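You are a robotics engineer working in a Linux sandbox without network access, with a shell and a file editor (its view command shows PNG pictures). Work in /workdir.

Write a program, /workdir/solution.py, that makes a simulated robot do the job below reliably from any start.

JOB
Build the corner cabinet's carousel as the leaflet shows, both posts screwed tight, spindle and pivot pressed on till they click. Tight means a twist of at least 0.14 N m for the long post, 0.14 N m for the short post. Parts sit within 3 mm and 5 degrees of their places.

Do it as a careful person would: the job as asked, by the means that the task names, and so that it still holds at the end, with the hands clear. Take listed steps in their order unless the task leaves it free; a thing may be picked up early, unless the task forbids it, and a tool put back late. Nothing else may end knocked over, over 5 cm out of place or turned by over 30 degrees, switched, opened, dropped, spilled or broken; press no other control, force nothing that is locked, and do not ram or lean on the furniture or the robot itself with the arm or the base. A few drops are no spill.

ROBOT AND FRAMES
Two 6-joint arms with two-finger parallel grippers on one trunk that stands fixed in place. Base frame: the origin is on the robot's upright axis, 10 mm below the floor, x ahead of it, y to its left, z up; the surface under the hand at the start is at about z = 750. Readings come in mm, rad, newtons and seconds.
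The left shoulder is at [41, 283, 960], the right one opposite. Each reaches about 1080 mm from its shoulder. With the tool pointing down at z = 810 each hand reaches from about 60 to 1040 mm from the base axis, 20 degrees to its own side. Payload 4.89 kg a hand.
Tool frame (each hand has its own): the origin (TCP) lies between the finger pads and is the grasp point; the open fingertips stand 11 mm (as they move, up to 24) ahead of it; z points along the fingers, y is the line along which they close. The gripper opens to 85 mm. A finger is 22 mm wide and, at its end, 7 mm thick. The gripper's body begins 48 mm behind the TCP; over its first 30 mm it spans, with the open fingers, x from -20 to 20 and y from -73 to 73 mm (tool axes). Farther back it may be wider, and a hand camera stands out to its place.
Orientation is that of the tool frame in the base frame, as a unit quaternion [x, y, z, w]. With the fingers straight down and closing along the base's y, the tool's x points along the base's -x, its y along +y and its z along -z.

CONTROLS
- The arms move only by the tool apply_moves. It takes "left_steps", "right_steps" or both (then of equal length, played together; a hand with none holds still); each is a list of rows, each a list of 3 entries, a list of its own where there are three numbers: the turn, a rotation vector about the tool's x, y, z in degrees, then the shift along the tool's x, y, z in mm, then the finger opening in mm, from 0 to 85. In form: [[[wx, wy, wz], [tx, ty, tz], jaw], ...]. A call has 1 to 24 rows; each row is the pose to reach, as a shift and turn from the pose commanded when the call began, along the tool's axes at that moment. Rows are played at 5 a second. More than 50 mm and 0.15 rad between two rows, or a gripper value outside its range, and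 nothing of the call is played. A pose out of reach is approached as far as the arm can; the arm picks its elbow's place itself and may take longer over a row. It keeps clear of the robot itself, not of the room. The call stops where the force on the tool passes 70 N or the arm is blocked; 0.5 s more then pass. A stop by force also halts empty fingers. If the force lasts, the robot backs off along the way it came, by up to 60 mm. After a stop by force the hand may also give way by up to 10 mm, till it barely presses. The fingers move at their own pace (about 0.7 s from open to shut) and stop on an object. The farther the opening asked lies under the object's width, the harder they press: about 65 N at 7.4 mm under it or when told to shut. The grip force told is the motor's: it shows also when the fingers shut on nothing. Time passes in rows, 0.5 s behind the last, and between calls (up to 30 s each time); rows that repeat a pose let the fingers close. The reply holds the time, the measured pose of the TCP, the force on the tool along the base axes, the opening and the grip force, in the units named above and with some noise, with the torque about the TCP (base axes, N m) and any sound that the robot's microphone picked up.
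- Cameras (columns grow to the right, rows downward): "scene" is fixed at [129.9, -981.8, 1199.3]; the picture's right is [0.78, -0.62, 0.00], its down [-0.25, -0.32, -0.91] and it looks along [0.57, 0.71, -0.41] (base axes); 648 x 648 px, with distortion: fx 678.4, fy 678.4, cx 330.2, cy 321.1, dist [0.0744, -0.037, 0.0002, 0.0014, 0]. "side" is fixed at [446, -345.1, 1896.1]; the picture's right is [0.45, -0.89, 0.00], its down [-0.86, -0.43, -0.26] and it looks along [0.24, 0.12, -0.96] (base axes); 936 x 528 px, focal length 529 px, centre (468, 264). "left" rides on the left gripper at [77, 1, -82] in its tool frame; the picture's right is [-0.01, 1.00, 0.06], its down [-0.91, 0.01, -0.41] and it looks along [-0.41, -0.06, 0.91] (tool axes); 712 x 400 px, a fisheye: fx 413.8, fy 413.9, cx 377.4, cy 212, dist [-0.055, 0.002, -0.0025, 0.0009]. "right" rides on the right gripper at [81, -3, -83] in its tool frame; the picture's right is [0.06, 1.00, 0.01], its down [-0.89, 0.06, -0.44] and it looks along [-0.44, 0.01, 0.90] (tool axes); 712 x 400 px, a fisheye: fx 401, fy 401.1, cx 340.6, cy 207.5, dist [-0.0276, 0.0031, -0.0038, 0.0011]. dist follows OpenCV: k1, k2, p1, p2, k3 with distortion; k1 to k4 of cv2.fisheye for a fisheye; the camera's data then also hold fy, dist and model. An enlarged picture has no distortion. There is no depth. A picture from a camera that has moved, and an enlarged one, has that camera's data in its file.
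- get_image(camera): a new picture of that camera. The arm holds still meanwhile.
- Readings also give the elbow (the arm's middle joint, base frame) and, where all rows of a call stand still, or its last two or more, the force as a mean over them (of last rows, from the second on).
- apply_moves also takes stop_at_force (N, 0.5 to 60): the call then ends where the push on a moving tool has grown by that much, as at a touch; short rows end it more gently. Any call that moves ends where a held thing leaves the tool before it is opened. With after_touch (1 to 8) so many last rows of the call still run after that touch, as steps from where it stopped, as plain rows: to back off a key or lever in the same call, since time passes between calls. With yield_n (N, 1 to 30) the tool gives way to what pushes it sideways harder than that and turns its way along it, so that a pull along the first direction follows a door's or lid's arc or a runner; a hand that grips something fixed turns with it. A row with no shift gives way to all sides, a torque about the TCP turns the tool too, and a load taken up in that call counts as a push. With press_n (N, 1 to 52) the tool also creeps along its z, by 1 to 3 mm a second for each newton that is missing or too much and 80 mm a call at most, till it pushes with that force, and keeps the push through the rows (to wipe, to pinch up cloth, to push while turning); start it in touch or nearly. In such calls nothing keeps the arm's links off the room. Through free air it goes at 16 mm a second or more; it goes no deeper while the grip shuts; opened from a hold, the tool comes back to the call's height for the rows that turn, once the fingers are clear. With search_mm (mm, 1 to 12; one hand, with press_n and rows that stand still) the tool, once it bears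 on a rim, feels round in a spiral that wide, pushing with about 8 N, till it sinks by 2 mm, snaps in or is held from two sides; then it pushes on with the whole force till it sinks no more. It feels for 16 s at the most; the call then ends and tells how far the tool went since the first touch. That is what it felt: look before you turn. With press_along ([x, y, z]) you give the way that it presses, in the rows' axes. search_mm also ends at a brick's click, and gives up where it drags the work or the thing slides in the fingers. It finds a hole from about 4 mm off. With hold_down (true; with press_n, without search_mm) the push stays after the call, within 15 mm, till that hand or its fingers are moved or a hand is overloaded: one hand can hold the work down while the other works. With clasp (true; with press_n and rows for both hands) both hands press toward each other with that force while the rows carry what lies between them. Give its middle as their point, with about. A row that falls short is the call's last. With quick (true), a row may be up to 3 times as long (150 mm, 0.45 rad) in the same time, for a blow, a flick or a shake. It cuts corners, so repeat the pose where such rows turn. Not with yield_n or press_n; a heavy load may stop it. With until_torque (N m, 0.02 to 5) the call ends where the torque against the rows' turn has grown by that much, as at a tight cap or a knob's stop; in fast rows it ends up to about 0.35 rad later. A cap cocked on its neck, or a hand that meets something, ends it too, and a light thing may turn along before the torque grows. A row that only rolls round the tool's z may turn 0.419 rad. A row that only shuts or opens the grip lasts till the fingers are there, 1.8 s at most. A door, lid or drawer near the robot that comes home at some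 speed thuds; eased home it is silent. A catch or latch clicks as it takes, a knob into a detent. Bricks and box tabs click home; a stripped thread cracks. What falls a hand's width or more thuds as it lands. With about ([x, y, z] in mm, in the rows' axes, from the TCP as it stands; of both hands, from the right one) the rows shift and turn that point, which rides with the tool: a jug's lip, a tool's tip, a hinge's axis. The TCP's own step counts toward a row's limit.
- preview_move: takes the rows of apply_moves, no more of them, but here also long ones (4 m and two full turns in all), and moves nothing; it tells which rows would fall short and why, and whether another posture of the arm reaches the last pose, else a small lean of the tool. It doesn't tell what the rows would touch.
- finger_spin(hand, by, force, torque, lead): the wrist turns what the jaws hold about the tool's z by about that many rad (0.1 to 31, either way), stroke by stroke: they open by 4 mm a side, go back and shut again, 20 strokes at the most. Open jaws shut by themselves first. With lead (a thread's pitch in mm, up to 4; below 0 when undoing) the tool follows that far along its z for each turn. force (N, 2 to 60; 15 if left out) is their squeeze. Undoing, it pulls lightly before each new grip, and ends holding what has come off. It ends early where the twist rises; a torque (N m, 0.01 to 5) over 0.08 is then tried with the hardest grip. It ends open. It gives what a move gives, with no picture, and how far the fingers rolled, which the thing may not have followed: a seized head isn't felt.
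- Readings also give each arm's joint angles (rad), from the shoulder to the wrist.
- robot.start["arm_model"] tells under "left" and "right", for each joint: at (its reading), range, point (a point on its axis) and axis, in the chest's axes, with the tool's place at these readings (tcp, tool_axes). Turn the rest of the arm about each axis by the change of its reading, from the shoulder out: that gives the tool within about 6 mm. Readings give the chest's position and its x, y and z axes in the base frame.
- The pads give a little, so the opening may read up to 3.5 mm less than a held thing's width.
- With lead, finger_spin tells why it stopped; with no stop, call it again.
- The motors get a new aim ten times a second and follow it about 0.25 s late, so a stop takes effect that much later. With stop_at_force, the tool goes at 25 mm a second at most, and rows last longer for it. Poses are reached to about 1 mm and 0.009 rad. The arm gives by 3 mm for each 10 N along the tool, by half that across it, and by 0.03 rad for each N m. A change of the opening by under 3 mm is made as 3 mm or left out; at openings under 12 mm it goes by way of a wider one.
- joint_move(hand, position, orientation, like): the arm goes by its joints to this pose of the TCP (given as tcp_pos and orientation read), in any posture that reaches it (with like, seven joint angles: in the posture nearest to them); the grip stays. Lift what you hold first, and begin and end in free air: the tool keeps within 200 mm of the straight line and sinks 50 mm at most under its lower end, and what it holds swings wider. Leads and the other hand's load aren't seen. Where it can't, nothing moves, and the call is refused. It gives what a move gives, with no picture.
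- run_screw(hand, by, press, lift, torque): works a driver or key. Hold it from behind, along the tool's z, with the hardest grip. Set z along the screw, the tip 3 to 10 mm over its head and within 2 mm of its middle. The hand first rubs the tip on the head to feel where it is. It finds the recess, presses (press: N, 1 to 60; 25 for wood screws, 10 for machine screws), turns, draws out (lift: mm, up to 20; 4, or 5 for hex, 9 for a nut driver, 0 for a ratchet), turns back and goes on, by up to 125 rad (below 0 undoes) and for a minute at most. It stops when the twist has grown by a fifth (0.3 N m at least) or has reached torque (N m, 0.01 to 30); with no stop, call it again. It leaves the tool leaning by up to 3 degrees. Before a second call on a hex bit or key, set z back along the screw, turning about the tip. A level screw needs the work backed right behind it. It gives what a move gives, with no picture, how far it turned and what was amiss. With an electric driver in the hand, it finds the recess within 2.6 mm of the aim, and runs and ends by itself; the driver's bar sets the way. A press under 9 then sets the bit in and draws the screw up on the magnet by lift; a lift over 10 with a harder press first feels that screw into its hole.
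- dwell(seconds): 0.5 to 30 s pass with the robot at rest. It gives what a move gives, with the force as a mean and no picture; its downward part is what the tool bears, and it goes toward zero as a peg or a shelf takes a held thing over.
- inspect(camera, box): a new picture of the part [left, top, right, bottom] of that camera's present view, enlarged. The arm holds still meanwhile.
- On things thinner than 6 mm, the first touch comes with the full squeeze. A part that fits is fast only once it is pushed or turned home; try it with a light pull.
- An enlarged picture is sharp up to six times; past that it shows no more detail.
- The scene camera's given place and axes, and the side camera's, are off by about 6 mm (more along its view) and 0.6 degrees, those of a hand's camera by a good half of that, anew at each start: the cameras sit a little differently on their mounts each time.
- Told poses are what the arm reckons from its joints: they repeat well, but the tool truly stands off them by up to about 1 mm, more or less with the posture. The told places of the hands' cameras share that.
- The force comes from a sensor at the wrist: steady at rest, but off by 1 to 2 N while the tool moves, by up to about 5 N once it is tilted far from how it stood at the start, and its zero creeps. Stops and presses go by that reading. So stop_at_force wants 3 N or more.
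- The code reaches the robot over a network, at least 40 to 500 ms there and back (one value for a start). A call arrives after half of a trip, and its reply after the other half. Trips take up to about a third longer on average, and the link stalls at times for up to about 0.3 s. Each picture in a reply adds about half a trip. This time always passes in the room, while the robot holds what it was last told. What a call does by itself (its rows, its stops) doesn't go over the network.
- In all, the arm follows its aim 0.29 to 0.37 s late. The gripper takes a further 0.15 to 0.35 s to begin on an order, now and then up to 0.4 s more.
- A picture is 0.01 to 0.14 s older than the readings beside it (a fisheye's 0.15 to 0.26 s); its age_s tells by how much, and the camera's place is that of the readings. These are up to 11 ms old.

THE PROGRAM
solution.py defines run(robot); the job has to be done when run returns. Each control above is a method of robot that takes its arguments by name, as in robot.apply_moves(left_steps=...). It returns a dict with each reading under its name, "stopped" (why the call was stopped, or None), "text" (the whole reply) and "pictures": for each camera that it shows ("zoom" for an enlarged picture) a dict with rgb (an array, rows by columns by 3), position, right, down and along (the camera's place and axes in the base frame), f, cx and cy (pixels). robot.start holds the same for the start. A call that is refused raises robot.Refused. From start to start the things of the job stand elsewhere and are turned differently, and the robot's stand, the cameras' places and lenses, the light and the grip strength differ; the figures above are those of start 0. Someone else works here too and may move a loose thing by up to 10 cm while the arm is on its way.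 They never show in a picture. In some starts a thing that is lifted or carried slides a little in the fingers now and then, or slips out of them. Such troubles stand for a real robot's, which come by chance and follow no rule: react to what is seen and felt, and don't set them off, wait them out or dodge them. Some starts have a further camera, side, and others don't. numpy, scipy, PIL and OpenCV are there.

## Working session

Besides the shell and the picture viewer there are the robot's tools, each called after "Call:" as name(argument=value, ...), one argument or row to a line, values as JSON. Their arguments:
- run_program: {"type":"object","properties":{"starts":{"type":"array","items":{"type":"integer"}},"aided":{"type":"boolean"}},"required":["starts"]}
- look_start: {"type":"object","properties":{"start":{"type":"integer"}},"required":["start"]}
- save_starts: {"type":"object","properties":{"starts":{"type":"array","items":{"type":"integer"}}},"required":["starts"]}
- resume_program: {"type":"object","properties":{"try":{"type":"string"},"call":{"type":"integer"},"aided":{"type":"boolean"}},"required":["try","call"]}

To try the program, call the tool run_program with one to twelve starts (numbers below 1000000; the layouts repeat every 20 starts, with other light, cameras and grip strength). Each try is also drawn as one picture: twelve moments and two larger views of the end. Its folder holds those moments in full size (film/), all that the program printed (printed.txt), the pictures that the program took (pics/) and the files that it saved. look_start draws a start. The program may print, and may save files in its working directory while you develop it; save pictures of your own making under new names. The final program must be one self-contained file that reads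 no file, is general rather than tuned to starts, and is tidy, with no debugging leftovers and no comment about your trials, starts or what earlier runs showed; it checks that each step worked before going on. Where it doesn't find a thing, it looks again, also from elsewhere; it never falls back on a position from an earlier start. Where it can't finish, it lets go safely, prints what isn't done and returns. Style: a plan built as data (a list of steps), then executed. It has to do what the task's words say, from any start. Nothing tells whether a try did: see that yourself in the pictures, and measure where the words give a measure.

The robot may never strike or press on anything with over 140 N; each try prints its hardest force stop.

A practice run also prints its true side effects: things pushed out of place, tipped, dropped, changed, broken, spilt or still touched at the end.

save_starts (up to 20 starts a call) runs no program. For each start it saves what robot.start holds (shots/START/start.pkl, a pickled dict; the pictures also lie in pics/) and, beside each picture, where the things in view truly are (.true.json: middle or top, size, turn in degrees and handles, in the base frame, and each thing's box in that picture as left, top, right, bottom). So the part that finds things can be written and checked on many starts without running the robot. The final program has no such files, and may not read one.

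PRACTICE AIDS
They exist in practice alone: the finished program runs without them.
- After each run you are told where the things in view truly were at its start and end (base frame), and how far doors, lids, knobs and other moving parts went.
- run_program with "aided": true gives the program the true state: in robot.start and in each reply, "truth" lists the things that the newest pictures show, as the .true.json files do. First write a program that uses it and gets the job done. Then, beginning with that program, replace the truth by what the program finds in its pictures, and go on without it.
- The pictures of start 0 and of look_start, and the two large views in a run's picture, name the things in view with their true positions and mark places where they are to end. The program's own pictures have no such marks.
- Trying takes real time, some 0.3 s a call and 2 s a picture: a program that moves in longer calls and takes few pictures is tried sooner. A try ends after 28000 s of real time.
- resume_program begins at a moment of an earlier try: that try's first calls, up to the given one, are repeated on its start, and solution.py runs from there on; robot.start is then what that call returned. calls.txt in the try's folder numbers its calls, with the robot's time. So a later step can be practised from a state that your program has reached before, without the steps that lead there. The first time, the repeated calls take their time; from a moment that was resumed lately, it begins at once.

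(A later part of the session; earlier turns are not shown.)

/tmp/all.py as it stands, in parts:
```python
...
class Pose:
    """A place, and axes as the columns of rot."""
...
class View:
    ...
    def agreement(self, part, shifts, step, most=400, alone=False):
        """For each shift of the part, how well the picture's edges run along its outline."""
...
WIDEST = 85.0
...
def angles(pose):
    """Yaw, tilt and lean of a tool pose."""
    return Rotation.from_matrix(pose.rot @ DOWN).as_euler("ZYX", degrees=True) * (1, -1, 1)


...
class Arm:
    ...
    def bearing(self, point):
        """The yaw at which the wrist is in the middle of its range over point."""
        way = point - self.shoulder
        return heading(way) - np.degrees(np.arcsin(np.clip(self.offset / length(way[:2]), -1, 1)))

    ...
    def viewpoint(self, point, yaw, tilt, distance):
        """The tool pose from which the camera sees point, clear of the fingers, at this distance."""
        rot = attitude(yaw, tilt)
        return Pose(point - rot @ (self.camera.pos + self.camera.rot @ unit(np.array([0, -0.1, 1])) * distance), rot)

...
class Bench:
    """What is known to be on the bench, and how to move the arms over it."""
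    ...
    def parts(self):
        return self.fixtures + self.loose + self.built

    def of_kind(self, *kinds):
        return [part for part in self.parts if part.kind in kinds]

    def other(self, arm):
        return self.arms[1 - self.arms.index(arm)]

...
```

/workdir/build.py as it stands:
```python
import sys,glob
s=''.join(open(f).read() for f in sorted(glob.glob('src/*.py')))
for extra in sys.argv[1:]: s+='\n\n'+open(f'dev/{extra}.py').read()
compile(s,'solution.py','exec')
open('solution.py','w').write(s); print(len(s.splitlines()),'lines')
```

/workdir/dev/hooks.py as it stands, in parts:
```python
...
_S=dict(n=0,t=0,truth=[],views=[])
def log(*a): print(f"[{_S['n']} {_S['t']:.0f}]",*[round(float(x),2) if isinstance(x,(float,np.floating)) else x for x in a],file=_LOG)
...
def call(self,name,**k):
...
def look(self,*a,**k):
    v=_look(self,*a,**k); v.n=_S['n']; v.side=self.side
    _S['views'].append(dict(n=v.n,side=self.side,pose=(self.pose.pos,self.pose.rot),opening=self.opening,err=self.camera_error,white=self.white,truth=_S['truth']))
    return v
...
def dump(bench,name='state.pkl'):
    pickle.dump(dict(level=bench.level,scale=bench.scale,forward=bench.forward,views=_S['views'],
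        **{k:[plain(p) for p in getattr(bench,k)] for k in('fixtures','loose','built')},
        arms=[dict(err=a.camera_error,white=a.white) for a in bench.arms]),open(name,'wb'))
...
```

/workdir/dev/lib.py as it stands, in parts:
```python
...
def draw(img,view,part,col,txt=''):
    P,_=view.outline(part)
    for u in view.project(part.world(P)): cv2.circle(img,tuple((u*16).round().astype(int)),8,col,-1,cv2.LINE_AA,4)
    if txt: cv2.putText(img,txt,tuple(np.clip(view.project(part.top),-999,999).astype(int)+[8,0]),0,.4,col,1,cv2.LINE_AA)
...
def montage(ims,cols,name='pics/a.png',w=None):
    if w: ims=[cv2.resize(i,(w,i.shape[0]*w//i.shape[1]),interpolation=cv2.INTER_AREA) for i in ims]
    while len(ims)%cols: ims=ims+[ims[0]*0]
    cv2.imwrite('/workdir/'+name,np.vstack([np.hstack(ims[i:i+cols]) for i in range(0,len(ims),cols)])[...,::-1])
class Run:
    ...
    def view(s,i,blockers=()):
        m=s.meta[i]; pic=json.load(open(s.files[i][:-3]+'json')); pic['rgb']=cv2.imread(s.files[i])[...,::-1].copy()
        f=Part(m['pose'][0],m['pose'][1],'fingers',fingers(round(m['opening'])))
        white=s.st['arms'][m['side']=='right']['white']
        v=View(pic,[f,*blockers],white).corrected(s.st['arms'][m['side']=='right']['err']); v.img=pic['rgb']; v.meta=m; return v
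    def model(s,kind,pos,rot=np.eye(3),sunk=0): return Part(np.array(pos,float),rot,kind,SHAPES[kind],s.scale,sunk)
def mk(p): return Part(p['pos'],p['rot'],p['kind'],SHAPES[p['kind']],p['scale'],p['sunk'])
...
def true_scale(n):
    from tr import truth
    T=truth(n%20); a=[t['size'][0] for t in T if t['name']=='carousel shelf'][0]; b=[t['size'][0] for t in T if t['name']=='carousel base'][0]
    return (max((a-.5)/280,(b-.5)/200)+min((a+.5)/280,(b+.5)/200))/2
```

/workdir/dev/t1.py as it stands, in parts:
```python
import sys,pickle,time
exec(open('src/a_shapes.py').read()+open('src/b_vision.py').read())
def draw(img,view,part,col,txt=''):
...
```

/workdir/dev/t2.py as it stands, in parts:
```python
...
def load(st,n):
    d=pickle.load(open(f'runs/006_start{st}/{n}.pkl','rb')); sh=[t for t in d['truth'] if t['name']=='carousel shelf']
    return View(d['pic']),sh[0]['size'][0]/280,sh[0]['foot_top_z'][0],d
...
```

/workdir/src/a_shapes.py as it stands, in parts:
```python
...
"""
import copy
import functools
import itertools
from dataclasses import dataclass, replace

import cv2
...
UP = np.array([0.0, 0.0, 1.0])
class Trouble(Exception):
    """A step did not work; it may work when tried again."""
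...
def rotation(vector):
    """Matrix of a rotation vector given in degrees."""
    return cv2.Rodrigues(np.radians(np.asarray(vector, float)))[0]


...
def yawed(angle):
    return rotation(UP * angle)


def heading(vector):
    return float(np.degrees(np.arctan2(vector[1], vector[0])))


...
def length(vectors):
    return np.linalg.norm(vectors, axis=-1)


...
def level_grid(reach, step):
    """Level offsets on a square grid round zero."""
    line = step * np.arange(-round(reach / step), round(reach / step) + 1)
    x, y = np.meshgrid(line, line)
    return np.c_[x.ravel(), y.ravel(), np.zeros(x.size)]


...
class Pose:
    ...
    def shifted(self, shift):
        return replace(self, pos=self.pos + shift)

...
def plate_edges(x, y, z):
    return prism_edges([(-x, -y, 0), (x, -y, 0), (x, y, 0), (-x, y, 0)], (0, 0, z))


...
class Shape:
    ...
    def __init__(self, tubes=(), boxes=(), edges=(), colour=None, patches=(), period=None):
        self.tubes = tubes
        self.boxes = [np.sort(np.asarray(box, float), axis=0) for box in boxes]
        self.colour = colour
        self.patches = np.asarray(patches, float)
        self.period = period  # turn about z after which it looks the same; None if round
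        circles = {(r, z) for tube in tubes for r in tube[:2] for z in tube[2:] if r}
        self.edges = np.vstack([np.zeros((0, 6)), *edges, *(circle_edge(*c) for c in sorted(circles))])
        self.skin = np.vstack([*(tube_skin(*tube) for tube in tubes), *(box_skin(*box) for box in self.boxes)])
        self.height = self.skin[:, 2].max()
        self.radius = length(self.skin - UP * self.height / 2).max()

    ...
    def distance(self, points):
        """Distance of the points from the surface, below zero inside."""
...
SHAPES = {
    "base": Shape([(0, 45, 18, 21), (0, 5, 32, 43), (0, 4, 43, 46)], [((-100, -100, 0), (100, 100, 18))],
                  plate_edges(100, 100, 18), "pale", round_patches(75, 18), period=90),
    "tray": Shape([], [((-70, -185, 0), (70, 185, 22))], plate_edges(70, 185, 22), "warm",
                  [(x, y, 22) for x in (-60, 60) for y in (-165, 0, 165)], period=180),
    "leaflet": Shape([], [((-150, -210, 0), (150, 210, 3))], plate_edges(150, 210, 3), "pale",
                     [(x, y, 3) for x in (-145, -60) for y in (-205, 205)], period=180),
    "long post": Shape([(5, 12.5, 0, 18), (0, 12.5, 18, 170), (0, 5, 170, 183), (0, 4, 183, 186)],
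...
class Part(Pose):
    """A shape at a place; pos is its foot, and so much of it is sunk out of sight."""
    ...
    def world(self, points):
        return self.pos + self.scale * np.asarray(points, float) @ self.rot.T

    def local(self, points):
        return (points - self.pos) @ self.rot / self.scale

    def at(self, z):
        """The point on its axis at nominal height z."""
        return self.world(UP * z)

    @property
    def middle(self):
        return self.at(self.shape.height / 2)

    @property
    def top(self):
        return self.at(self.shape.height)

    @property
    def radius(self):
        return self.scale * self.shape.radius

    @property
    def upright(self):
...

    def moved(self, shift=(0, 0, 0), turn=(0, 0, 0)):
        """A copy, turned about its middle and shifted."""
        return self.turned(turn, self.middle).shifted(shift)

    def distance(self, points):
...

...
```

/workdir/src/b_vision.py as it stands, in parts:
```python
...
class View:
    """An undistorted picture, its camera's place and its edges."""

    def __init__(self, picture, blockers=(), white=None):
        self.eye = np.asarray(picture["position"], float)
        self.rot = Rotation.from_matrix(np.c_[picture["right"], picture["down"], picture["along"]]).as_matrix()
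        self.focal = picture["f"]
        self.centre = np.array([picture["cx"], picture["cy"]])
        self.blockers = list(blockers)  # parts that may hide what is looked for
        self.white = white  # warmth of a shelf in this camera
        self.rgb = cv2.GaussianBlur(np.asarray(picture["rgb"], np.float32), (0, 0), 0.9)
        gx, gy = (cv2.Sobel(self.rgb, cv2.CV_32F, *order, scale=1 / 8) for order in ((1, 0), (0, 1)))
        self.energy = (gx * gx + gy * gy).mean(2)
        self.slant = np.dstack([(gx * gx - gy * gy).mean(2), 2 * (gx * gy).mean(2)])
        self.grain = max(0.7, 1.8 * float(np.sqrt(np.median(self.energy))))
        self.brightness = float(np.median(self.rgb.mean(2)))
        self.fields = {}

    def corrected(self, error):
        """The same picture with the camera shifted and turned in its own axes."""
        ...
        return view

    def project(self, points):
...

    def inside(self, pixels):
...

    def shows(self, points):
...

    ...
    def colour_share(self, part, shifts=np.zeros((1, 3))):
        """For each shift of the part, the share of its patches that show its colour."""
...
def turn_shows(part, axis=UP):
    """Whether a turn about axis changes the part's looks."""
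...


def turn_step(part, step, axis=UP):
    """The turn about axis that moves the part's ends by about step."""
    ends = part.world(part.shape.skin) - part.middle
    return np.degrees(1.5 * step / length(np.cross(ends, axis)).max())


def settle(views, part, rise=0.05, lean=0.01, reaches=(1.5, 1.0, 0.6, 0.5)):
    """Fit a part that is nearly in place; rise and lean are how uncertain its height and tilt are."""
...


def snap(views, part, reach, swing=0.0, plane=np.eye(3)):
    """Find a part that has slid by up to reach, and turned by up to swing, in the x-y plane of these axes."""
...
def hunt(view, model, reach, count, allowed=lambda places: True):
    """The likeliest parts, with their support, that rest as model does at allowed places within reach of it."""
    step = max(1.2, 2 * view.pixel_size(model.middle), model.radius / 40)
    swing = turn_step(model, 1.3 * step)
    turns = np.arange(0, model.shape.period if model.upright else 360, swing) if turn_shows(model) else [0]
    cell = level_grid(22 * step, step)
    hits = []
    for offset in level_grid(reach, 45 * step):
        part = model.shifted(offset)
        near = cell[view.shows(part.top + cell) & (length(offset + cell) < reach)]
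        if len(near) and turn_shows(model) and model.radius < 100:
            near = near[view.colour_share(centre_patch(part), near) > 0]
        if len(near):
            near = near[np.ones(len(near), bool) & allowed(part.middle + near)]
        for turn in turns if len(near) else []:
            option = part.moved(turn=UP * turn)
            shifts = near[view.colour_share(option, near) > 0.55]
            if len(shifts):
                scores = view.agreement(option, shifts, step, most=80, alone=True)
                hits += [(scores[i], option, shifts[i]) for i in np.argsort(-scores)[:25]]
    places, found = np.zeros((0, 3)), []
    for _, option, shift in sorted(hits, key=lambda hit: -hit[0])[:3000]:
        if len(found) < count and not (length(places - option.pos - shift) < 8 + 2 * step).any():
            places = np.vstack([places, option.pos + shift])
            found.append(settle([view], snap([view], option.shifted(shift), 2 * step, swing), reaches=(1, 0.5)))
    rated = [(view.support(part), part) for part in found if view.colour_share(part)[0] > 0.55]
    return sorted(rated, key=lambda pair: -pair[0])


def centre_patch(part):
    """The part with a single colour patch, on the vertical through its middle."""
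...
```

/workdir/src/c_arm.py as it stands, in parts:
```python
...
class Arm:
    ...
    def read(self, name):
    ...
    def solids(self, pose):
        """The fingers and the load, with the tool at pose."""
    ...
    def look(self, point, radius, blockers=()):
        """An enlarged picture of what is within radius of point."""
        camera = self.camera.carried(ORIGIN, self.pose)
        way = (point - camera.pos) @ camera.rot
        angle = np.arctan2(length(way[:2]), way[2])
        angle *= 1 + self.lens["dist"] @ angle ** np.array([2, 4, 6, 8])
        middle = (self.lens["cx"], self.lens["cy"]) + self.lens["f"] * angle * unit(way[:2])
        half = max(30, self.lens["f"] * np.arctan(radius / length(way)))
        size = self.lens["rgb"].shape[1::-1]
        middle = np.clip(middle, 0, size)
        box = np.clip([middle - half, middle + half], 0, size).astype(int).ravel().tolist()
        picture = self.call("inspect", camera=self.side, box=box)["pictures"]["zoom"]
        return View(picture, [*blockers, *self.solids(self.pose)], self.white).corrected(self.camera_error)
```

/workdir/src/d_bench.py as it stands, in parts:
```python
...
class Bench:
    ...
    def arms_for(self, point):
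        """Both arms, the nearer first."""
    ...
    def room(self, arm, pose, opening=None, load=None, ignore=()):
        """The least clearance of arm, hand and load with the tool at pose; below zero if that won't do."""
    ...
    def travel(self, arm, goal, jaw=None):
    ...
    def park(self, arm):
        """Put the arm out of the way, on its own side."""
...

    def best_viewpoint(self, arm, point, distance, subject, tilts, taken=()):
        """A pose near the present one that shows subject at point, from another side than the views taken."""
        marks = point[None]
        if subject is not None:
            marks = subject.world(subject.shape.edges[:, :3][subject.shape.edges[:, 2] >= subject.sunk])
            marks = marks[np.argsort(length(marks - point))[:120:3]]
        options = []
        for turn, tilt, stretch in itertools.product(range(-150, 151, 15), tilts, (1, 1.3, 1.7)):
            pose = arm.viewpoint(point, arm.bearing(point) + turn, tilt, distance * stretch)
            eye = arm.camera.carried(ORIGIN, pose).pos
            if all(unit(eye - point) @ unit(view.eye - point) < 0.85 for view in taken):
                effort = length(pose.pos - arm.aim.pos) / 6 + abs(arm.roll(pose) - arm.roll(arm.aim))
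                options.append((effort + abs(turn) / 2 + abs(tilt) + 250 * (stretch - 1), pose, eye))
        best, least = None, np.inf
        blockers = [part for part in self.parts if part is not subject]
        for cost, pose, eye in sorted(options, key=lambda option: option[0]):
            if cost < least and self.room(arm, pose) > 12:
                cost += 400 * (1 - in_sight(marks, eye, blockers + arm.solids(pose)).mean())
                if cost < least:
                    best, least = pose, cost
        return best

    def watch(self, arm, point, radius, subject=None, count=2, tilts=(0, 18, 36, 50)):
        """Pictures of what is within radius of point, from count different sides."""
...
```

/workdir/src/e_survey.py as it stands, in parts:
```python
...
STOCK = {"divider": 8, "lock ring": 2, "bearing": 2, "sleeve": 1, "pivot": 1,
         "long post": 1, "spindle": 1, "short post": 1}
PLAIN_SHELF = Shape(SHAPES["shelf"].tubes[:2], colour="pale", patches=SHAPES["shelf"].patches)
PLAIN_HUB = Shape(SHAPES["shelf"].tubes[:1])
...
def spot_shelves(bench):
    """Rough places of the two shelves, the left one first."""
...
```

```bash
cd /workdir && python3 - <<'E'
s=open('src/a_shapes.py').read()
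s=s.replace('((-70, -185, 0), (70, 185, 22))], plate_edges(70, 185, 22)','((-75, -185, 0), (75, 185, 22))], plate_edges(75, 185, 22)')
s=s.replace('import itertools\n','import itertools\nimport time\n')
open('src/a_shapes.py','w').write(s)
s=open('src/c_arm.py').read()
s=s.replace('''        picture = self.call("inspect"''','''        time.sleep(0.5)  # pictures are older than the readings, so let the arm come to rest first
        picture = self.call("inspect"''')
open('src/c_arm.py','w').write(s)
E
cat >> src/e_survey.py <<'E'


def resting_places(bench, kind, centre, reach, usual):
    """Each way in which a part can rest near centre: a model of it, and a test of where it can.

    The usual way is upright in a tray, or on the bench for what is too big for that.
    """
    decks = bench.of_kind(*DECKS)
    homes = bench.of_kind("tray") if kind in STOCK else [None]
    grounds = homes if usual or kind not in STOCK else [None, *decks]
    for ground, tilt in itertools.product(grounds, (0,) if usual else (0, *OTHER_FACES.get(kind, ()))):
        if ground is not None and length((ground.pos - centre)[:2]) > reach + ground.radius:
            continue
        height = bench.level if ground is None else ground.at(DECKS[ground.kind])[2]
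        model = bench.model(kind, centre, rotation((tilt, 0, 0)), HOLE if usual and kind in IN_HOLES else 0)
        lowest = model.world(model.shape.skin)[:, 2].min() + model.sunk * model.scale

        def allowed(places, ground=ground, height=height):
            below = np.c_[places[:, :2], np.full(len(places), height - 1)]
            borne = True if ground is None else ground.distance(below) < 0
            return borne & np.all([(part.distance(places) > 2) & (part.distance(below + 3 * UP) > 0)
                                   for part in bench.parts], axis=0)

        yield model.shifted(np.append((centre - model.middle)[:2], height - lowest)), allowed


def rate(views, part):
    """Fit a part to all the views that show it; gives its support in them, and the part."""
    views = [view for view in views if view.shows(part.world(part.shape.skin[::7])).mean() > 0.4]
    if not views:
        return 0.0, part
    part = settle(views, part, rise=0.5, reaches=(1.5, 0.7))
    return float(np.mean([view.support(part) for view in views])), part


def take_stock(bench, views, kind, count):
    """Up to count more parts of a kind, as the views show them."""
    found = []
    for view in views:
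        view.blockers = [solid for solid in view.blockers if solid.kind == "fingers"] + bench.parts
    for usual in (True, False):
        for view in views:
            for model, allowed in resting_places(bench, kind, view.point, view.radius, usual):
                found += [rate(views, part) for _, part in hunt(view, model, 1.3 * view.radius, count + 3, allowed)]
        chosen = []
        for support, part in sorted(found, key=lambda pair: -pair[0]):
            if len(chosen) < count and all(other.distance(part.middle) > 18 for _, other in chosen):
                chosen.append((support, part))
        if kind not in STOCK or (len(chosen) == count and chosen[-1][0] > SURE):
            break
    return [part for support, part in chosen if support > LIKELY]
E
python3 - <<'E'
s=open('/workdir/src/e_survey.py').read()
s=s.replace('''PLAIN_SHELF =''','''IN_HOLES = ("divider", "sleeve", "long post", "short post", "spindle")
HOLE = 18  # depth of a tray's holes and slots
DECKS = {"tray": 22, "base": 18, "shelf": 3.2}  # what a part can lie on, and how high
OTHER_FACES = {"divider": (90,), "sleeve": (90,), "long post": (90,), "short post": (90,),
               "spindle": (90,), "pivot": (68, 180)}  # tilts at which a part also rests
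SURE, LIKELY = 0.62, 0.45  # support of a part that is certainly, or probably, there
PLAIN_SHELF =''',1)
open('/workdir/src/e_survey.py','w').write(s)
s=open('/workdir/src/b_vision.py').read()
s=s.replace('''    def __init__(self, picture, blockers=(), white=None):
''','''    def __init__(self, picture, blockers=(), white=None, point=None, radius=None):
        self.point, self.radius = point, radius  # what it was aimed at
''')
open('/workdir/src/b_vision.py','w').write(s)
s=open('/workdir/src/c_arm.py').read()
s=s.replace('''        return View(picture, [*blockers, *self.solids(self.pose)], self.white).corrected(self.camera_error)''','''        view = View(picture, [*blockers, *self.solids(self.pose)], self.white, point, radius)
        return view.corrected(self.camera_error)''')
open('/workdir/src/c_arm.py','w').write(s)
s=open('/workdir/dev/hooks.py').read()
s=s.replace("white=self.white,truth","white=self.white,point=v.point,radius=v.radius,truth")
open('/workdir/dev/hooks.py','w').write(s)
s=open('/workdir/dev/lib.py').read()
s=s.replace("white).corrected","white,m.get('point'),m.get('radius')).corrected")
s+='''
def fake_bench(r):
    class R: start=pickle.load(open('/workdir/shots/%d/start.pkl'%(int(r.dir.split('start')[1].split('_')[0])%20),'rb'))
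    b=Bench(R); b.level,b.scale,b.forward=r.level,r.scale,r.st['forward']
    for k in('fixtures','loose','built'): setattr(b,k,[mk(p) for p in r.st[k]])
    return b
'''
open('/workdir/dev/lib.py','w').write(s)
E
cat > dev/t7.py <<'E'
import lib
from lib import *
ims=[]; _r=lib.rate; A=[]
def rate(v,p):
    x=_r(v,p); A.append(x); return x
lib.rate=rate
for name in sys.argv[2:]:
    r=Run(name); idx=[i for i,m in enumerate(r.meta) if m['white'] is not None]; fw=r.st['forward']; mid=(r.parts[0].pos+r.parts[1].pos)/2
    b=fake_bench(r); V=[r.view(i,r.parts) for i in idx]
    for k,sg in((2,-1),(7,1)):
        for j,(o,rad) in enumerate(((0,290),(-110,170),(110,170))): V[k+j].point,V[k+j].radius=mid+yawed(fw)@(250,sg*250+o,0),rad
    V[0].point,V[0].radius=mid,260
    b.built+=take_stock(b,V[:1],'base',1); b.fixtures+=take_stock(b,[V[2],V[7]],'tray',2)
    L=Part(mid+yawed(fw)@(470,0,130),yawed(fw)@rotation([0,-60,0]),'leaflet',SHAPES['leaflet']); b.fixtures.append(snap([V[1],V[6]],L,150,15))
    W=[V[i] for i in (3,4,8,9)]; print(name)
    for kind,n in STOCK.items():
        A.clear(); t0=time.time(); f=take_stock(b,W,kind,n); b.loose+=f
        print('  ',kind,[round(a,2) for a,p in A if p in f],'next %.2f'%max([a for a,p in A if all(q.distance(p.middle)>18 for q in f)]+[0]),'%.0fs'%(time.time()-t0),end=';')
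    print()
    for v in (V[2],V[7]):
        for p in b.parts[2:]+b.fixtures: v.blockers=[q for q in b.parts if q is not p]; draw(v.img,v,p,(255,0,255),p.kind[:7] if p.kind!='divider' else '')
        ims.append(v.img[200:600])
montage(ims,2,name=sys.argv[1])
E
(python3 dev/t7.py pics/a.png 007_start12 008_start1 008_start5  > /tmp/o1 2>&1 & python3 dev/t7.py pics/b.png 008_start7 008_start14 008_start18 > /tmp/o2 2>&1; wait; cat /tmp/o1 /tmp/o2)
```

```text
007_start12
   divider [0.87, 0.86, 0.85, 0.84, 0.79, 0.64, 0.61, 0.59] next 0.00 9s;   lock ring [0.86, 0.52] next 0.21 17s;   bearing [0.83, 0.59] next 0.27 19s;   sleeve [0.93] next 0.78 30s;   pivot [0.87] next 0.00 3s;   long post [0.59] next 0.45 20s;   spindle [0.72] next 0.52 34s;   short post [0.67] next 0.61 47s;
008_start1
   divider [0.9, 0.89, 0.89, 0.86, 0.87, 0.85, 0.86, 0.78] next 0.00 3s;   lock ring [0.9, 0.93] next 0.18 6s;   bearing [0.86, 0.84] next 0.24 7s;   sleeve [0.9] next 0.62 46s;   pivot [0.87] next 0.22 7s;   long post [0.52] next 0.36 27s;   spindle [0.52] next 0.52 51s;   short post [0.76] next 0.21 7s;
008_start5
   divider [0.81, 0.88, 0.86, 0.83, 0.86, 0.84, 0.85, 0.84] next 0.00 3s;   lock ring [0.9, 0.96] next 0.21 7s;   bearing [0.85, 0.84] next 0.24 7s;   sleeve [0.88] next 0.20 6s;   pivot [0.89] next 0.13 7s;   long post [0.79] next 0.19 2s;   spindle [0.7] next 0.65 53s;   short post [0.64] next 0.21 7s;
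008_start7
   divider [0.6, 0.87, 0.86, 0.75, 0.87, 0.87, 0.83, 0.82] next 0.29 13s;   lock ring [0.91, 0.92] next 0.19 7s;   bearing [0.83, 0.88] next 0.22 8s;   sleeve [0.88] next 0.20 6s;   pivot [0.9] next 0.11 8s;   long post [0.78] next 0.27 3s;   spindle [0.7] next 0.57 45s;   short post [0.71] next 0.28 8s;
008_start14
   divider [0.86, 0.84, 0.82, 0.79, 0.87, 0.87, 0.86, 0.83] next 0.00 4s;   lock ring [0.88, 0.91] next 0.16 8s;   bearing [0.82, 0.81] next 0.21 9s;   sleeve [0.76] next 0.28 6s;   pivot [0.95] next 0.21 8s;   long post [] next 0.44 41s;   spindle [0.68] next 0.46 56s;   short post [0.67] next 0.27 9s;
008_start18
   divider [0.79, 0.88, 0.88, 0.83, 0.85, 0.83, 0.77, 0.77] next 0.00 3s;   lock ring [0.9, 0.91] next 0.14 7s;   bearing [0.81, 0.83] next 0.23 7s;   sleeve [0.88] next 0.27 6s;   pivot [0.92] next 0.00 6s;   long post [] next 0.24 27s;   spindle [] next 0.40 47s;   short post [0.7] next 0.57 67s;
```

View /workdir/pics/a.png

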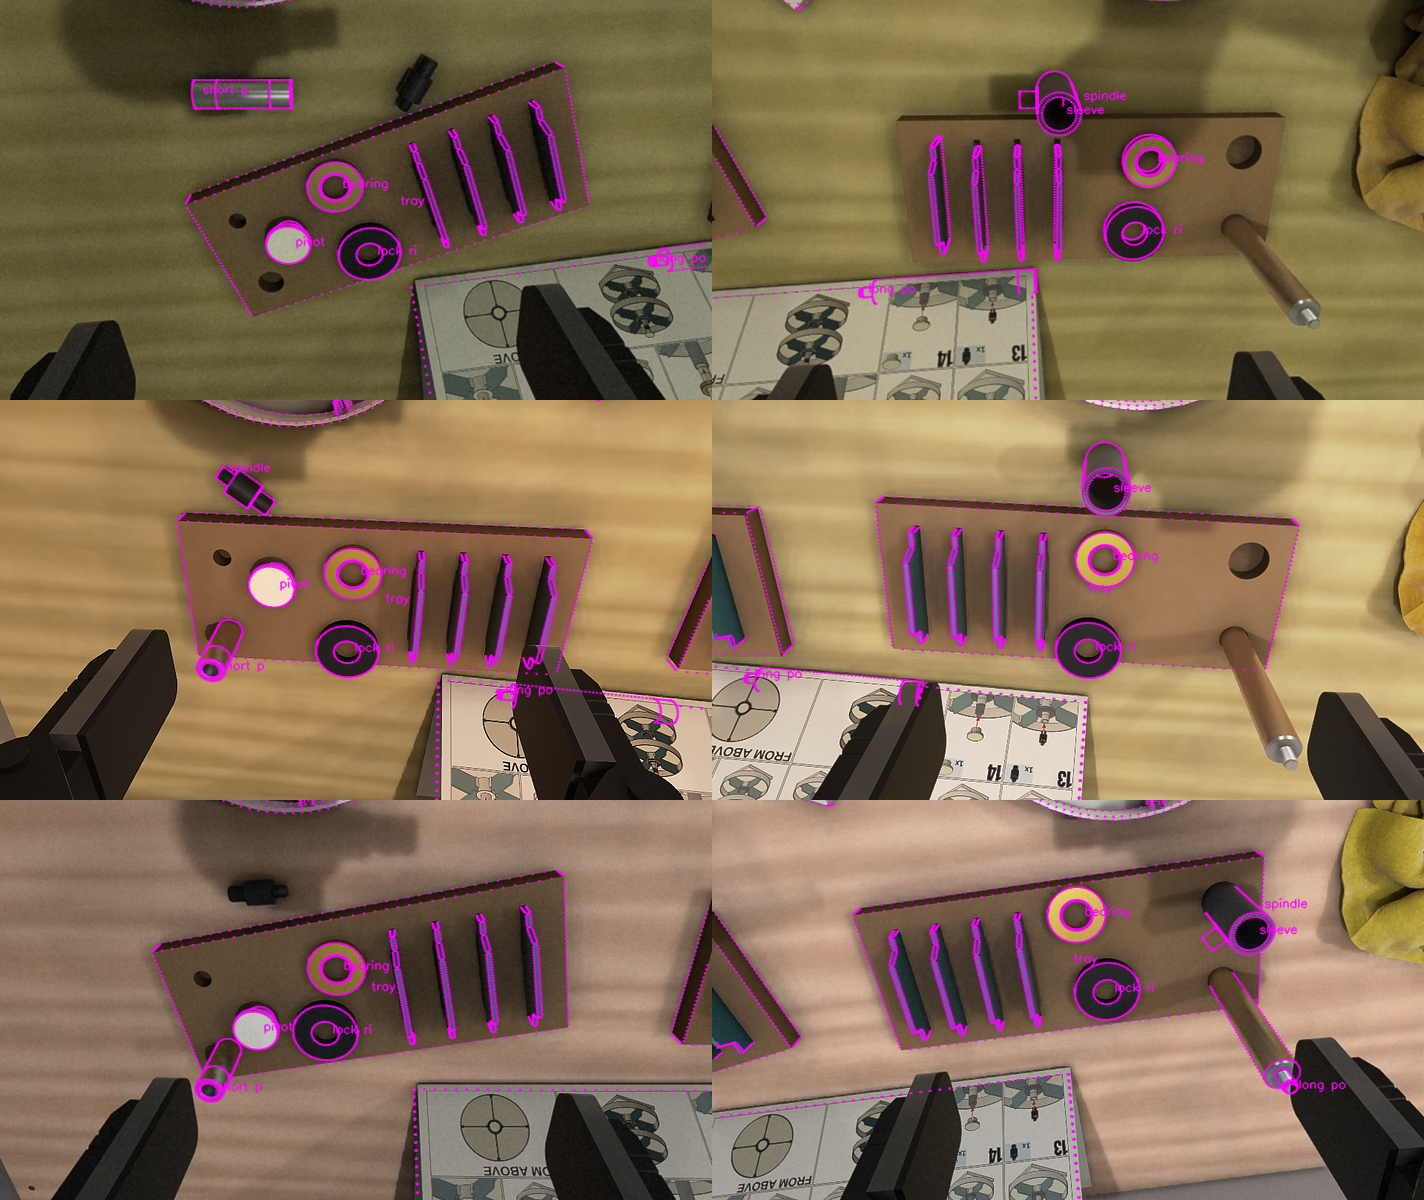

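```bash
cd /workdir && python3 - <<'E'
s=open('src/a_shapes.py').read()
s=s.replace('[((-150, -210, 0), (150, 210, 3))], plate_edges(150, 210, 3), "pale",\n                     [(x, y, 3) for x in (-145, -60) for y in (-205, 205)], period=180),','[((-148, -210, -60), (148, 210, 1))], plate_edges(148, 210, 1), period=180),')
s=s.replace('''        self.radius = length(self.skin''','''        self.marks = self.skin[np.linspace(0, len(self.skin) - 1, 83).astype(int)]  # a few points all over it
        self.radius = length(self.skin''')
s=s.replace('''    def moved(self, shift''','''    @property
    def marks(self):
        """A few points all over what is not sunk."""
        return self.world(self.shape.marks[self.shape.marks[:, 2] >= self.sunk]) + UP

    def moved(self, shift''')
open('src/a_shapes.py','w').write(s)
s=open('src/b_vision.py').read()
a=s.index('        near = cell[view.shows'); b=s.index('        for turn in turns if')
s=s[:a]+'''        near = cell[view.inside(view.project(part.middle + cell)) & (length(offset + cell) < reach)]
        if len(near) and model.kind not in ("base", "tray"):
            near = near[view.colour_share(centre_patch(part) if turn_shows(part) else part, near) > 0.55]
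        if len(near):
            near = near[allowed(part.middle + near) & view.shows(part.middle + 3 * UP + near)]
'''+s[b:]
s=s.replace("< 8 + 2 * step).any()","< max(8 + 2 * step, model.radius / 3)).any()")
s=s.replace("ends = part.world(part.shape.skin) - part.middle","ends = part.world(part.shape.marks) - part.middle")
open('src/b_vision.py','w').write(s)
s=open('src/e_survey.py').read()
a=s.index('def rate('); b=s.index('def take_stock')
s=s[:a]+'''def rate(bench, views, part):
    """Fit a part to all the views that show it; gives how well they support it, and the part."""
    shares = [view.shows(part.marks).mean() for view in views]
    if max(shares) < 0.6 or any(other.distance(part.marks).min() < -2.5 for other in bench.parts):
        return 0.0, part
    views = [view for view, share in zip(views, shares) if share >= 0.6]
    part = settle(views, part, rise=0.5, reaches=(1.5, 0.7))
    return float(np.mean([view.support(part) for view in views])) * min(1.0, max(shares) / 0.8), part


'''+s[b:]
s=s.replace('''                found += [rate(views, part) for _, part in hunt(view, model, 1.3 * view.radius, count + 3, allowed)]''','''                hits = hunt(view, model, 1.3 * view.radius, count + 3, allowed)
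                found += [rate(bench, views, part) for support, part in hits if support > 0.3]''')
s=s.replace("if ground is not None and length((ground.pos - centre)[:2]) > reach + ground.radius:","if ground is not None and length((ground.pos - centre)[:2]) > reach + ground.radius / 2:")
s+='''

def survey(bench):
    """Calibrate both cameras and find everything on the bench."""
    for arm, rough in zip(bench.arms, spot_shelves(bench)):
        bench.park(bench.other(arm))
        bench.loose.append(persist(calibrate, bench, arm, rough))
    left, right = bench.loose
    middle = (left.pos + right.pos) / 2
    bench.level, bench.scale = middle[2], (left.scale + right.scale) / 2
    bench.forward = heading(left.pos - right.pos) - 90
    ahead, leftward, _ = yawed(bench.forward).T
    views = []
    for arm, shelf in zip(bench.arms[::-1], (right, left)):
        bench.park(bench.other(arm))
        if not bench.built:
            bench.built += search(bench, "base", middle)
            leaflet = Part(middle + 470 * ahead + 130 * UP, rotation(-60 * leftward) @ yawed(bench.forward),
                           "leaflet", SHAPES["leaflet"])
            view = bench.glance(arm, middle + 400 * ahead + 80 * UP, 400, tilt=25)
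            bench.fixtures.append(snap([view], leaflet, 160, 15))
        behind = (middle + 3 * shelf.pos) / 4 + 280 * ahead
        trays = take_stock(bench, [bench.glance(arm, behind, 300)], "tray", 1) or search(bench, "tray", behind)
        bench.fixtures += trays
        views += [bench.glance(arm, trays[0].world((0, along, 50)), 165, distance=400) for along in (-130, 0, 130)]
    for kind, count in STOCK.items():
        bench.loose += take_stock(bench, views, kind, count)


def search(bench, kind, near):
    """Look for one more part of a kind, first round near and then all over the bench."""
    near = np.append(near[:2], bench.level + 30)
    spots = near + level_grid(660, 220) @ yawed(bench.forward).T
    spots = [spot for spot in spots if min(length(part.pos - spot) - part.radius for part in bench.parts) < 120]
    for spot in [near, *sorted(spots, key=lambda spot: length(spot - near))][:14]:
        arm = next(arm for arm in bench.arms_for(spot) if arm.load is None)
        with contextlib.suppress(Trouble):
            bench.park(bench.other(arm))
            views = [bench.glance(arm, spot, 200 if SHAPES[kind].radius < 100 else 290, turn, tilt)
                     for turn, tilt in ((-25, -10), (25, 10))]
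            found = take_stock(bench, views, kind, 1)
            if found:
                return found
    raise Trouble(f"no {kind} was found")


def persist(action, *arguments, tries=3):
    """Repeat an action that runs into trouble."""
    for _ in range(tries - 1):
        with contextlib.suppress(Trouble):
            return action(*arguments)
    return action(*arguments)
'''
open('src/e_survey.py','w').write(s)
s=open('src/a_shapes.py').read()
s=s.replace('import copy\n','import contextlib\nimport copy\n')
open('src/a_shapes.py','w').write(s)
s=open('src/d_bench.py').read()
s=s.replace('''    def best_viewpoint(''','''    def glance(self, arm, point, radius, turn=0, tilt=0, distance=480):
        """A picture of what is within radius of point from high above it, as nearly as the arm gets there."""
        for more, yaw in itertools.product((0, 10, 20, 30, 40), (self.forward, arm.bearing(point))):
            pose = arm.viewpoint(point, yaw + turn, tilt + more, distance)
            if self.room(arm, pose) > 25:
                self.travel(arm, pose, WIDEST)
                return arm.look(point, radius, self.parts)
        raise Trouble(f"the {arm.side} camera can't get a view")

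    def best_viewpoint(''')
open('src/d_bench.py','w').write(s)
E
cat >> dev/hooks.py <<'E'
_rate=rate; _take=take_stock
def rate(*a):
    x=_rate(*a); _S['rated'].append(x); return x
def take_stock(bench,views,kind,count):
    _S['rated']=A=[]; t=time.process_time(); f=_take(bench,views,kind,count)
    log('STOCK',kind,[round(a,2) for a,p in A if p in f],'next %.2f'%max([a for a,p in A if all(q.distance(p.middle)>18 for q in f)]+[0]),'%.0fs'%(time.process_time()-t),[(p.middle.round(),'up' if p.upright else 'LYING') for p in f[:2]] if count<3 else '')
    return f
_Trouble_init=Trouble.__init__
def _ti(self,*a): Exception.__init__(self,*a); log('TROUBLE',*a)
Trouble.__init__=_ti
E
cat > dev/e7.py <<'E'
def run(robot):
    bench=Bench(robot)
    try:
        survey(bench); dump(bench); close=[]
        for kind in ('long post','sleeve','bearing','divider','lock ring','short post','pivot','spindle','base'):
            p=bench.of_kind(kind)[0]; arm=bench.arms_for(p.pos)[0]; bench.park(bench.other(arm))
            point=p.at(max(p.shape.height-25,p.shape.height/2)) if p.upright else p.middle
            V=bench.watch(arm,point,75 if kind=='divider' else 60,p,3)
            close.append((bench.parts.index(p),list(range(len(_S['views'])-len(V),len(_S['views'])))))
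            pickle.dump(close,open('close.pkl','wb'))
    except Exception: log(traceback.format_exc()); print('failed')
    dump(bench)
E
python3 build.py hooks e7
```

```text
1119 lines
```

Call:
run_program(
  starts=[7,12,8],
  aided=true,
)

```text
start 7: the program ran to its end; ended at 305 s after 134 calls; force stops 0; side effects: none; picture: runs/009_start7/film.png
truly, at the start (base frame, mm): carousel base middle [462.0, -170.0, 760.0], turned -76.0 degrees; thrust bearing middle [711.0, 92.0, 764.0], turned 159.0 degrees; carousel shelf middle [484.0, 157.0, 757.0], turned -172.0 degrees; shelf divider middle [780.0, -70.0, 767.0], turned -173.0 degrees; shelf divider middle [776.0, -33.0, 767.0], turned -173.0 degrees; shelf divider middle [772.0, 5.0, 767.0], turned -173.0 degrees; shelf divider middle [767.0, 42.0, 767.0], turned -173.0 degrees; lock ring middle [781.0, 131.0, 765.0], turned -166.0 degrees; spacer sleeve middle [707.0, 219.0, 790.0], turned 78.0 degrees; thrust bearing middle [721.0, -443.0, 764.0], turned -159.0 degrees; carousel shelf middle [458.0, -566.0, 757.0], turned -136.0 degrees; shelf divider middle [738.0, -260.0, 767.0], turned -172.0 degrees; shelf divider middle [743.0, -297.0, 767.0], turned -172.0 degrees; shelf divider middle [748.0, -335.0, 767.0], turned -172.0 degrees; shelf divider middle [753.0, -372.0, 767.0], turned -172.0 degrees; lock ring middle [793.0, -431.0, 765.0], turned 6.0 degrees
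truly, at the end (base frame, mm): carousel base middle [462.0, -170.0, 760.0], turned -76.0 degrees; thrust bearing middle [711.0, 92.0, 764.0], turned 159.0 degrees; carousel shelf middle [484.0, 157.0, 757.0], turned -172.0 degrees; shelf divider middle [780.0, -70.0, 767.0], turned -173.0 degrees; shelf divider middle [776.0, -33.0, 767.0], turned -173.0 degrees; shelf divider middle [772.0, 5.0, 767.0], turned -173.0 degrees; shelf divider middle [767.0, 42.0, 767.0], turned -173.0 degrees; lock ring middle [781.0, 131.0, 765.0], turned -166.0 degrees; spacer sleeve middle [707.0, 219.0, 790.0], turned 78.0 degrees; thrust bearing middle [721.0, -443.0, 764.0], turned -159.0 degrees; carousel shelf middle [458.0, -566.0, 757.0], turned -136.0 degrees; shelf divider middle [738.0, -260.0, 767.0], turned -172.0 degrees; shelf divider middle [743.0, -297.0, 767.0], turned -172.0 degrees; shelf divider middle [748.0, -335.0, 767.0], turned -172.0 degrees; shelf divider middle [753.0, -372.0, 767.0], turned -172.0 degrees; lock ring middle [793.0, -431.0, 765.0], turned 6.0 degrees

start 12: the program ran to its end; ended at 282 s after 120 calls; force stops 0; side effects: none; picture: runs/009_start12/film.png
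truly, at the start (base frame, mm): carousel base middle [538.0, -29.0, 766.0], turned -122.0 degrees; thrust bearing middle [736.0, 311.0, 769.0], turned 6.0 degrees; carousel shelf middle [472.0, 260.0, 763.0], turned -93.0 degrees; shelf divider middle [805.0, 131.0, 773.0], turned -169.0 degrees; shelf divider middle [798.0, 166.0, 773.0], turned -169.0 degrees; shelf divider middle [791.0, 201.0, 773.0], turned -169.0 degrees; shelf divider middle [784.0, 236.0, 773.0], turned -169.0 degrees; lock ring middle [808.0, 315.0, 770.0], turned -159.0 degrees; spacer sleeve middle [693.0, 216.0, 791.0], turned 8.0 degrees; thrust bearing middle [868.0, -273.0, 769.0], turned 79.0 degrees; carousel shelf middle [594.0, -377.0, 763.0], turned -76.0 degrees; shelf divider middle [819.0, -92.0, 773.0], turned -152.0 degrees; shelf divider middle [836.0, -124.0, 773.0], turned -152.0 degrees; shelf divider middle [852.0, -156.0, 773.0], turned -152.0 degrees; shelf divider middle [869.0, -187.0, 773.0], turned -152.0 degrees; lock ring middle [934.0, -233.0, 770.0], turned 98.0 degrees
truly, at the end (base frame, mm): carousel base middle [538.0, -29.0, 766.0], turned -122.0 degrees; thrust bearing middle [736.0, 311.0, 769.0], turned 6.0 degrees; carousel shelf middle [472.0, 260.0, 763.0], turned -93.0 degrees; shelf divider middle [805.0, 131.0, 773.0], turned -169.0 degrees; shelf divider middle [798.0, 166.0, 773.0], turned -169.0 degrees; shelf divider middle [791.0, 201.0, 773.0], turned -169.0 degrees; shelf divider middle [784.0, 236.0, 773.0], turned -169.0 degrees; lock ring middle [808.0, 315.0, 770.0], turned -159.0 degrees; spacer sleeve middle [693.0, 216.0, 791.0], turned 8.0 degrees; thrust bearing middle [868.0, -273.0, 769.0], turned 79.0 degrees; carousel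 shelf middle [594.0, -377.0, 763.0], turned -76.0 degrees; shelf divider middle [819.0, -92.0, 773.0], turned -152.0 degrees; shelf divider middle [836.0, -124.0, 773.0], turned -152.0 degrees; shelf divider middle [852.0, -156.0, 773.0], turned -152.0 degrees; shelf divider middle [869.0, -187.0, 773.0], turned -152.0 degrees; lock ring middle [934.0, -233.0, 770.0], turned 98.0 degrees

start 8: the program ran to its end; ended at 286 s after 118 calls; force stops 0; side effects: none; picture: runs/009_start8/film.png
truly, at the start (base frame, mm): carousel base middle [581.0, -240.0, 765.0], turned -94.0 degrees; thrust bearing middle [867.0, -39.0, 768.0], turned -15.0 degrees; carousel shelf middle [630.0, 47.0, 762.0], turned 60.0 degrees; shelf divider middle [852.0, -217.0, 772.0], turned 166.0 degrees; shelf divider middle [861.0, -181.0, 772.0], turned 166.0 degrees; shelf divider middle [869.0, -144.0, 772.0], turned 166.0 degrees; shelf divider middle [878.0, -108.0, 772.0], turned 166.0 degrees; lock ring middle [939.0, -64.0, 769.0], turned -63.0 degrees; spacer sleeve middle [882.0, 76.0, 795.0], turned -137.0 degrees; thrust bearing middle [703.0, -604.0, 769.0], turned -39.0 degrees; carousel shelf middle [448.0, -584.0, 762.0], turned 96.0 degrees; shelf divider middle [792.0, -425.0, 772.0], turned 169.0 degrees; shelf divider middle [784.0, -461.0, 772.0], turned 169.0 degrees; shelf divider middle [777.0, -498.0, 772.0], turned 169.0 degrees; shelf divider middle [770.0, -534.0, 772.0], turned 169.0 degrees; lock ring middle [794.0, -593.0, 769.0], turned 1.0 degrees
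truly, at the end (base frame, mm): carousel base middle [581.0, -240.0, 765.0], turned -94.0 degrees; thrust bearing middle [867.0, -39.0, 768.0], turned -15.0 degrees; carousel shelf middle [630.0, 47.0, 762.0], turned 60.0 degrees; shelf divider middle [852.0, -217.0, 772.0], turned 166.0 degrees; shelf divider middle [861.0, -181.0, 772.0], turned 166.0 degrees; shelf divider middle [869.0, -144.0, 772.0], turned 166.0 degrees; shelf divider middle [878.0, -108.0, 772.0], turned 166.0 degrees; lock ring middle [939.0, -64.0, 769.0], turned -63.0 degrees; spacer sleeve middle [882.0, 76.0, 795.0], turned -137.0 degrees; thrust bearing middle [703.0, -604.0, 769.0], turned -39.0 degrees; carousel shelf middle [448.0, -584.0, 762.0], turned 96.0 degrees; shelf divider middle [792.0, -425.0, 772.0], turned 169.0 degrees; shelf divider middle [784.0, -461.0, 772.0], turned 169.0 degrees; shelf divider middle [777.0, -498.0, 772.0], turned 169.0 degrees; shelf divider middle [770.0, -534.0, 772.0], turned 169.0 degrees; lock ring middle [794.0, -593.0, 769.0], turned 1.0 degrees
```

```bash
cd /workdir; cat > lg.sh <<'E'
#!/bin/bash
# lg.sh rundir-glob : log without move lines
for d in runs/$1*; do echo "== $d"; grep -v "^\[[0-9 ]*\]   [lr] " $d/log.txt | sed 's/array//g' | cut -c1-${2:-170}; done
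E
chmod +x lg.sh; ./lg.sh 009
```

```text
== runs/009_start12
[46 112] STOCK base [0.78] next 0.00 4s [(([538., -30., 765.]), 'up')]
[50 123] STOCK tray [0.62] next 0.00 4s [(([ 902., -250.,  754.]), 'up')]
[59 144] STOCK tray [0.81] next 0.00 4s [(([778., 269., 754.]), 'up')]
[65 155] STOCK divider [0.87, 0.8, 0.79, 0.8, 0.85, 0.79, 0.82, 0.62] next 0.19 7s 
[65 155] STOCK lock ring [0.89, 0.89] next 0.00 1s [(([ 934., -233.,  769.]), 'up'), (([809., 315., 769.]), 'up')]
[65 155] STOCK bearing [0.83, 0.81] next 0.00 8s [(([ 868., -273.,  768.]), 'up'), (([738., 311., 768.]), 'up')]
[65 155] STOCK sleeve [0.85] next 0.24 14s [(([694., 216., 790.]), 'up')]
[65 155] STOCK pivot [0.86] next 0.00 1s [(([ 924., -310.,  775.]), 'up')]
[65 155] STOCK long post [0.78] next 0.22 1s [(([788., 412., 833.]), 'up')]
[65 155] STOCK spindle [0.5] next 0.43 13s [(([ 774., -215.,  755.]), 'LYING')]
[65 155] STOCK short post [0.64] next 0.00 26s [(([ 798., -358.,  756.]), 'LYING')]
== runs/009_start7
[23 47] TROUBLE the views of a shelf don't agree
[60 140] STOCK base [0.84] next 0.00 4s [(([ 461., -169.,  760.]), 'up')]
[64 151] STOCK tray [0.97] next 0.00 4s [(([ 757., -407.,  749.]), 'up')]
[73 171] STOCK tray [0.91] next 0.43 3s [(([765.,  79., 747.]), 'up')]
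[79 182] STOCK divider [0.8, 0.81, 0.86, 0.82, 0.8, 0.59, 0.59, 0.53] next 0.00 8s 
[79 182] STOCK lock ring [0.82, 0.62] next 0.00 1s [(([ 792., -430.,  765.]), 'up'), (([783., 132., 764.]), 'up')]
[79 182] STOCK bearing [0.73, 0.54] next 0.00 26s [(([ 720., -442.,  763.]), 'up'), (([713.,  94., 762.]), 'up')]
[79 182] STOCK sleeve [0.68] next 0.00 1s [(([710., 220., 789.]), 'up')]
[79 182] STOCK pivot [0.86] next 0.00 2s [(([ 782., -511.,  770.]), 'up')]
[79 182] STOCK long post [0.73] next 0.32 1s [(([786., 228., 832.]), 'up')]
[79 182] STOCK spindle [0.46] next 0.31 13s [(([ 739., -559.,  767.]), 'up')]
[79 182] STOCK short post [0.69] next 0.00 3s [(([ 817., -548.,  784.]), 'up')]
== runs/009_start8
[44 111] STOCK base [0.83] next 0.00 4s [(([ 581., -241.,  764.]), 'up')]
[48 123] STOCK tray [0.9] next 0.00 3s [(([ 764., -569.,  752.]), 'up')]
[57 145] STOCK tray [0.8] next 0.53 3s [(([887., -74., 752.]), 'up')]
[63 157] STOCK divider [0.86, 0.8, 0.75, 0.8, 0.84, 0.82, 0.84, 0.81] next 0.00 3s 
[63 157] STOCK lock ring [0.86, 0.82] next 0.00 1s [(([ 795., -593.,  769.]), 'up'), (([940., -64., 768.]), 'up')]
[63 157] STOCK bearing [0.84, 0.77] next 0.00 8s [(([ 704., -604.,  768.]), 'up'), (([867., -39., 767.]), 'up')]
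[63 157] STOCK sleeve [0.87] next 0.00 1s [(([882.,  76., 794.]), 'up')]
[63 157] STOCK pivot [0.86] next 0.00 2s [(([ 727., -671.,  775.]), 'up')]
[63 157] STOCK long post [0.76] next 0.18 1s [(([958.,  57., 835.]), 'up')]
[63 157] STOCK spindle [0.55] next 0.31 14s [(([ 633., -663.,  753.]), 'LYING')]
[63 157] STOCK short post [0.69] next 0.14 3s [(([ 774., -718.,  787.]), 'up')]
```

```bash
cd /workdir && cat > /tmp/t.py <<'E'
import sys; sys.path.insert(0,'dev')
from lib import *
r=Run('009_start7'); k=0
idx=[i for i,m in enumerate(r.meta) if m['side']=='left' and m['white'] is None][1:]
sh=[p for p in r.parts if p.kind=='shelf'][0]; top=sh.top; sh.scale=true_scale(7); sh.pos+=top-sh.top
print(r.st['arms'][0]['err']); r.st['arms'][0]['err']=np.zeros(6)
V=[r.view(i) for i in idx]; H=[]; ims=[]
for v in V:
    best=max((snap([v],sh.shifted(a*(sh.top-v.eye)),12) for a in np.linspace(-.06,.06,13)),key=lambda p:v.agreement(p,np.zeros((1,3)),.5)[0])
    p=settle([v],best,rise=5,lean=3,reaches=(3,2,2,1,1,.5)); H.append(p); print(p.top,'%.2f'%v.support(p),round(heading(p.rot[:,0]),2),'tilt',np.degrees(p.rot[:2,2]),angles(Pose(*v.meta['pose'])).round())
    draw(v.img,v,p,(255,0,255)); ims.append(v.img)
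montage([ims[0],ims[5]],2)
E
python3 /tmp/t.py
```

```text
[-2.34  2.45  3.24  0.42 -0.45  0.89]
[487.57 164.46 775.71] 0.80 8.68 tilt [-0.65 -0.42] [-15. -15.  -0.]
[485.63 162.21 775.78] 0.88 8.98 tilt [-0.46  0.02] [-15.  30.   0.]
[485.23 162.05 775.16] 0.85 8.75 tilt [-0.52 -0.21] [-15.  -0.  -0.]
[489.03 159.01 775.57] 0.86 8.75 tilt [-0.41  0.09] [-96.  -0.  -0.]
[487.65 161.09 774.53] 0.90 8.82 tilt [-0.1   0.02] [-60.  30.  -0.]
[490.44 159.22 775.39] 0.80 8.82 tilt [-0.32 -0.06] [-95.  -0.  -0.]
[482.1  160.66 776.14] 0.80 8.8 tilt [-0.08 -0.45] [65. -0. -0.]
[481.44 158.97 775.88] 0.69 7.33 tilt [-0.12 -0.61] [65. -0. -0.]
[483.26 161.04 776.45] 0.87 8.87 tilt [-0.63 -0.14] [30. 30. -0.]
[487.4  164.32 775.53] 0.79 8.67 tilt [-0.66 -0.44] [-15. -15.   0.]
[485.66 162.26 775.79] 0.87 8.98 tilt [-0.47  0.01] [-15.  30.  -0.]
[485.09 162.12 774.9 ] 0.87 8.76 tilt [-0.53 -0.24] [-16.  -0.   0.]
[488.93 159.1  775.56] 0.86 8.73 tilt [-0.41  0.07] [-95.  -0.  -0.]
[487.67 160.95 774.36] 0.87 8.85 tilt [-0.09  0.03] [-60.  30.   0.]
[490.39 159.45 775.59] 0.80 8.81 tilt [-0.34 -0.08] [-96.   0.   0.]
[482.14 160.66 776.12] 0.79 8.82 tilt [-0.07 -0.43] [65.  0.  0.]
[481.47 158.82 775.96] 0.69 7.38 tilt [-0.29 -0.7 ] [65. -0.  0.]
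[483.06 161.04 776.57] 0.84 8.86 tilt [-0.63 -0.14] [30. 30.  0.]
```

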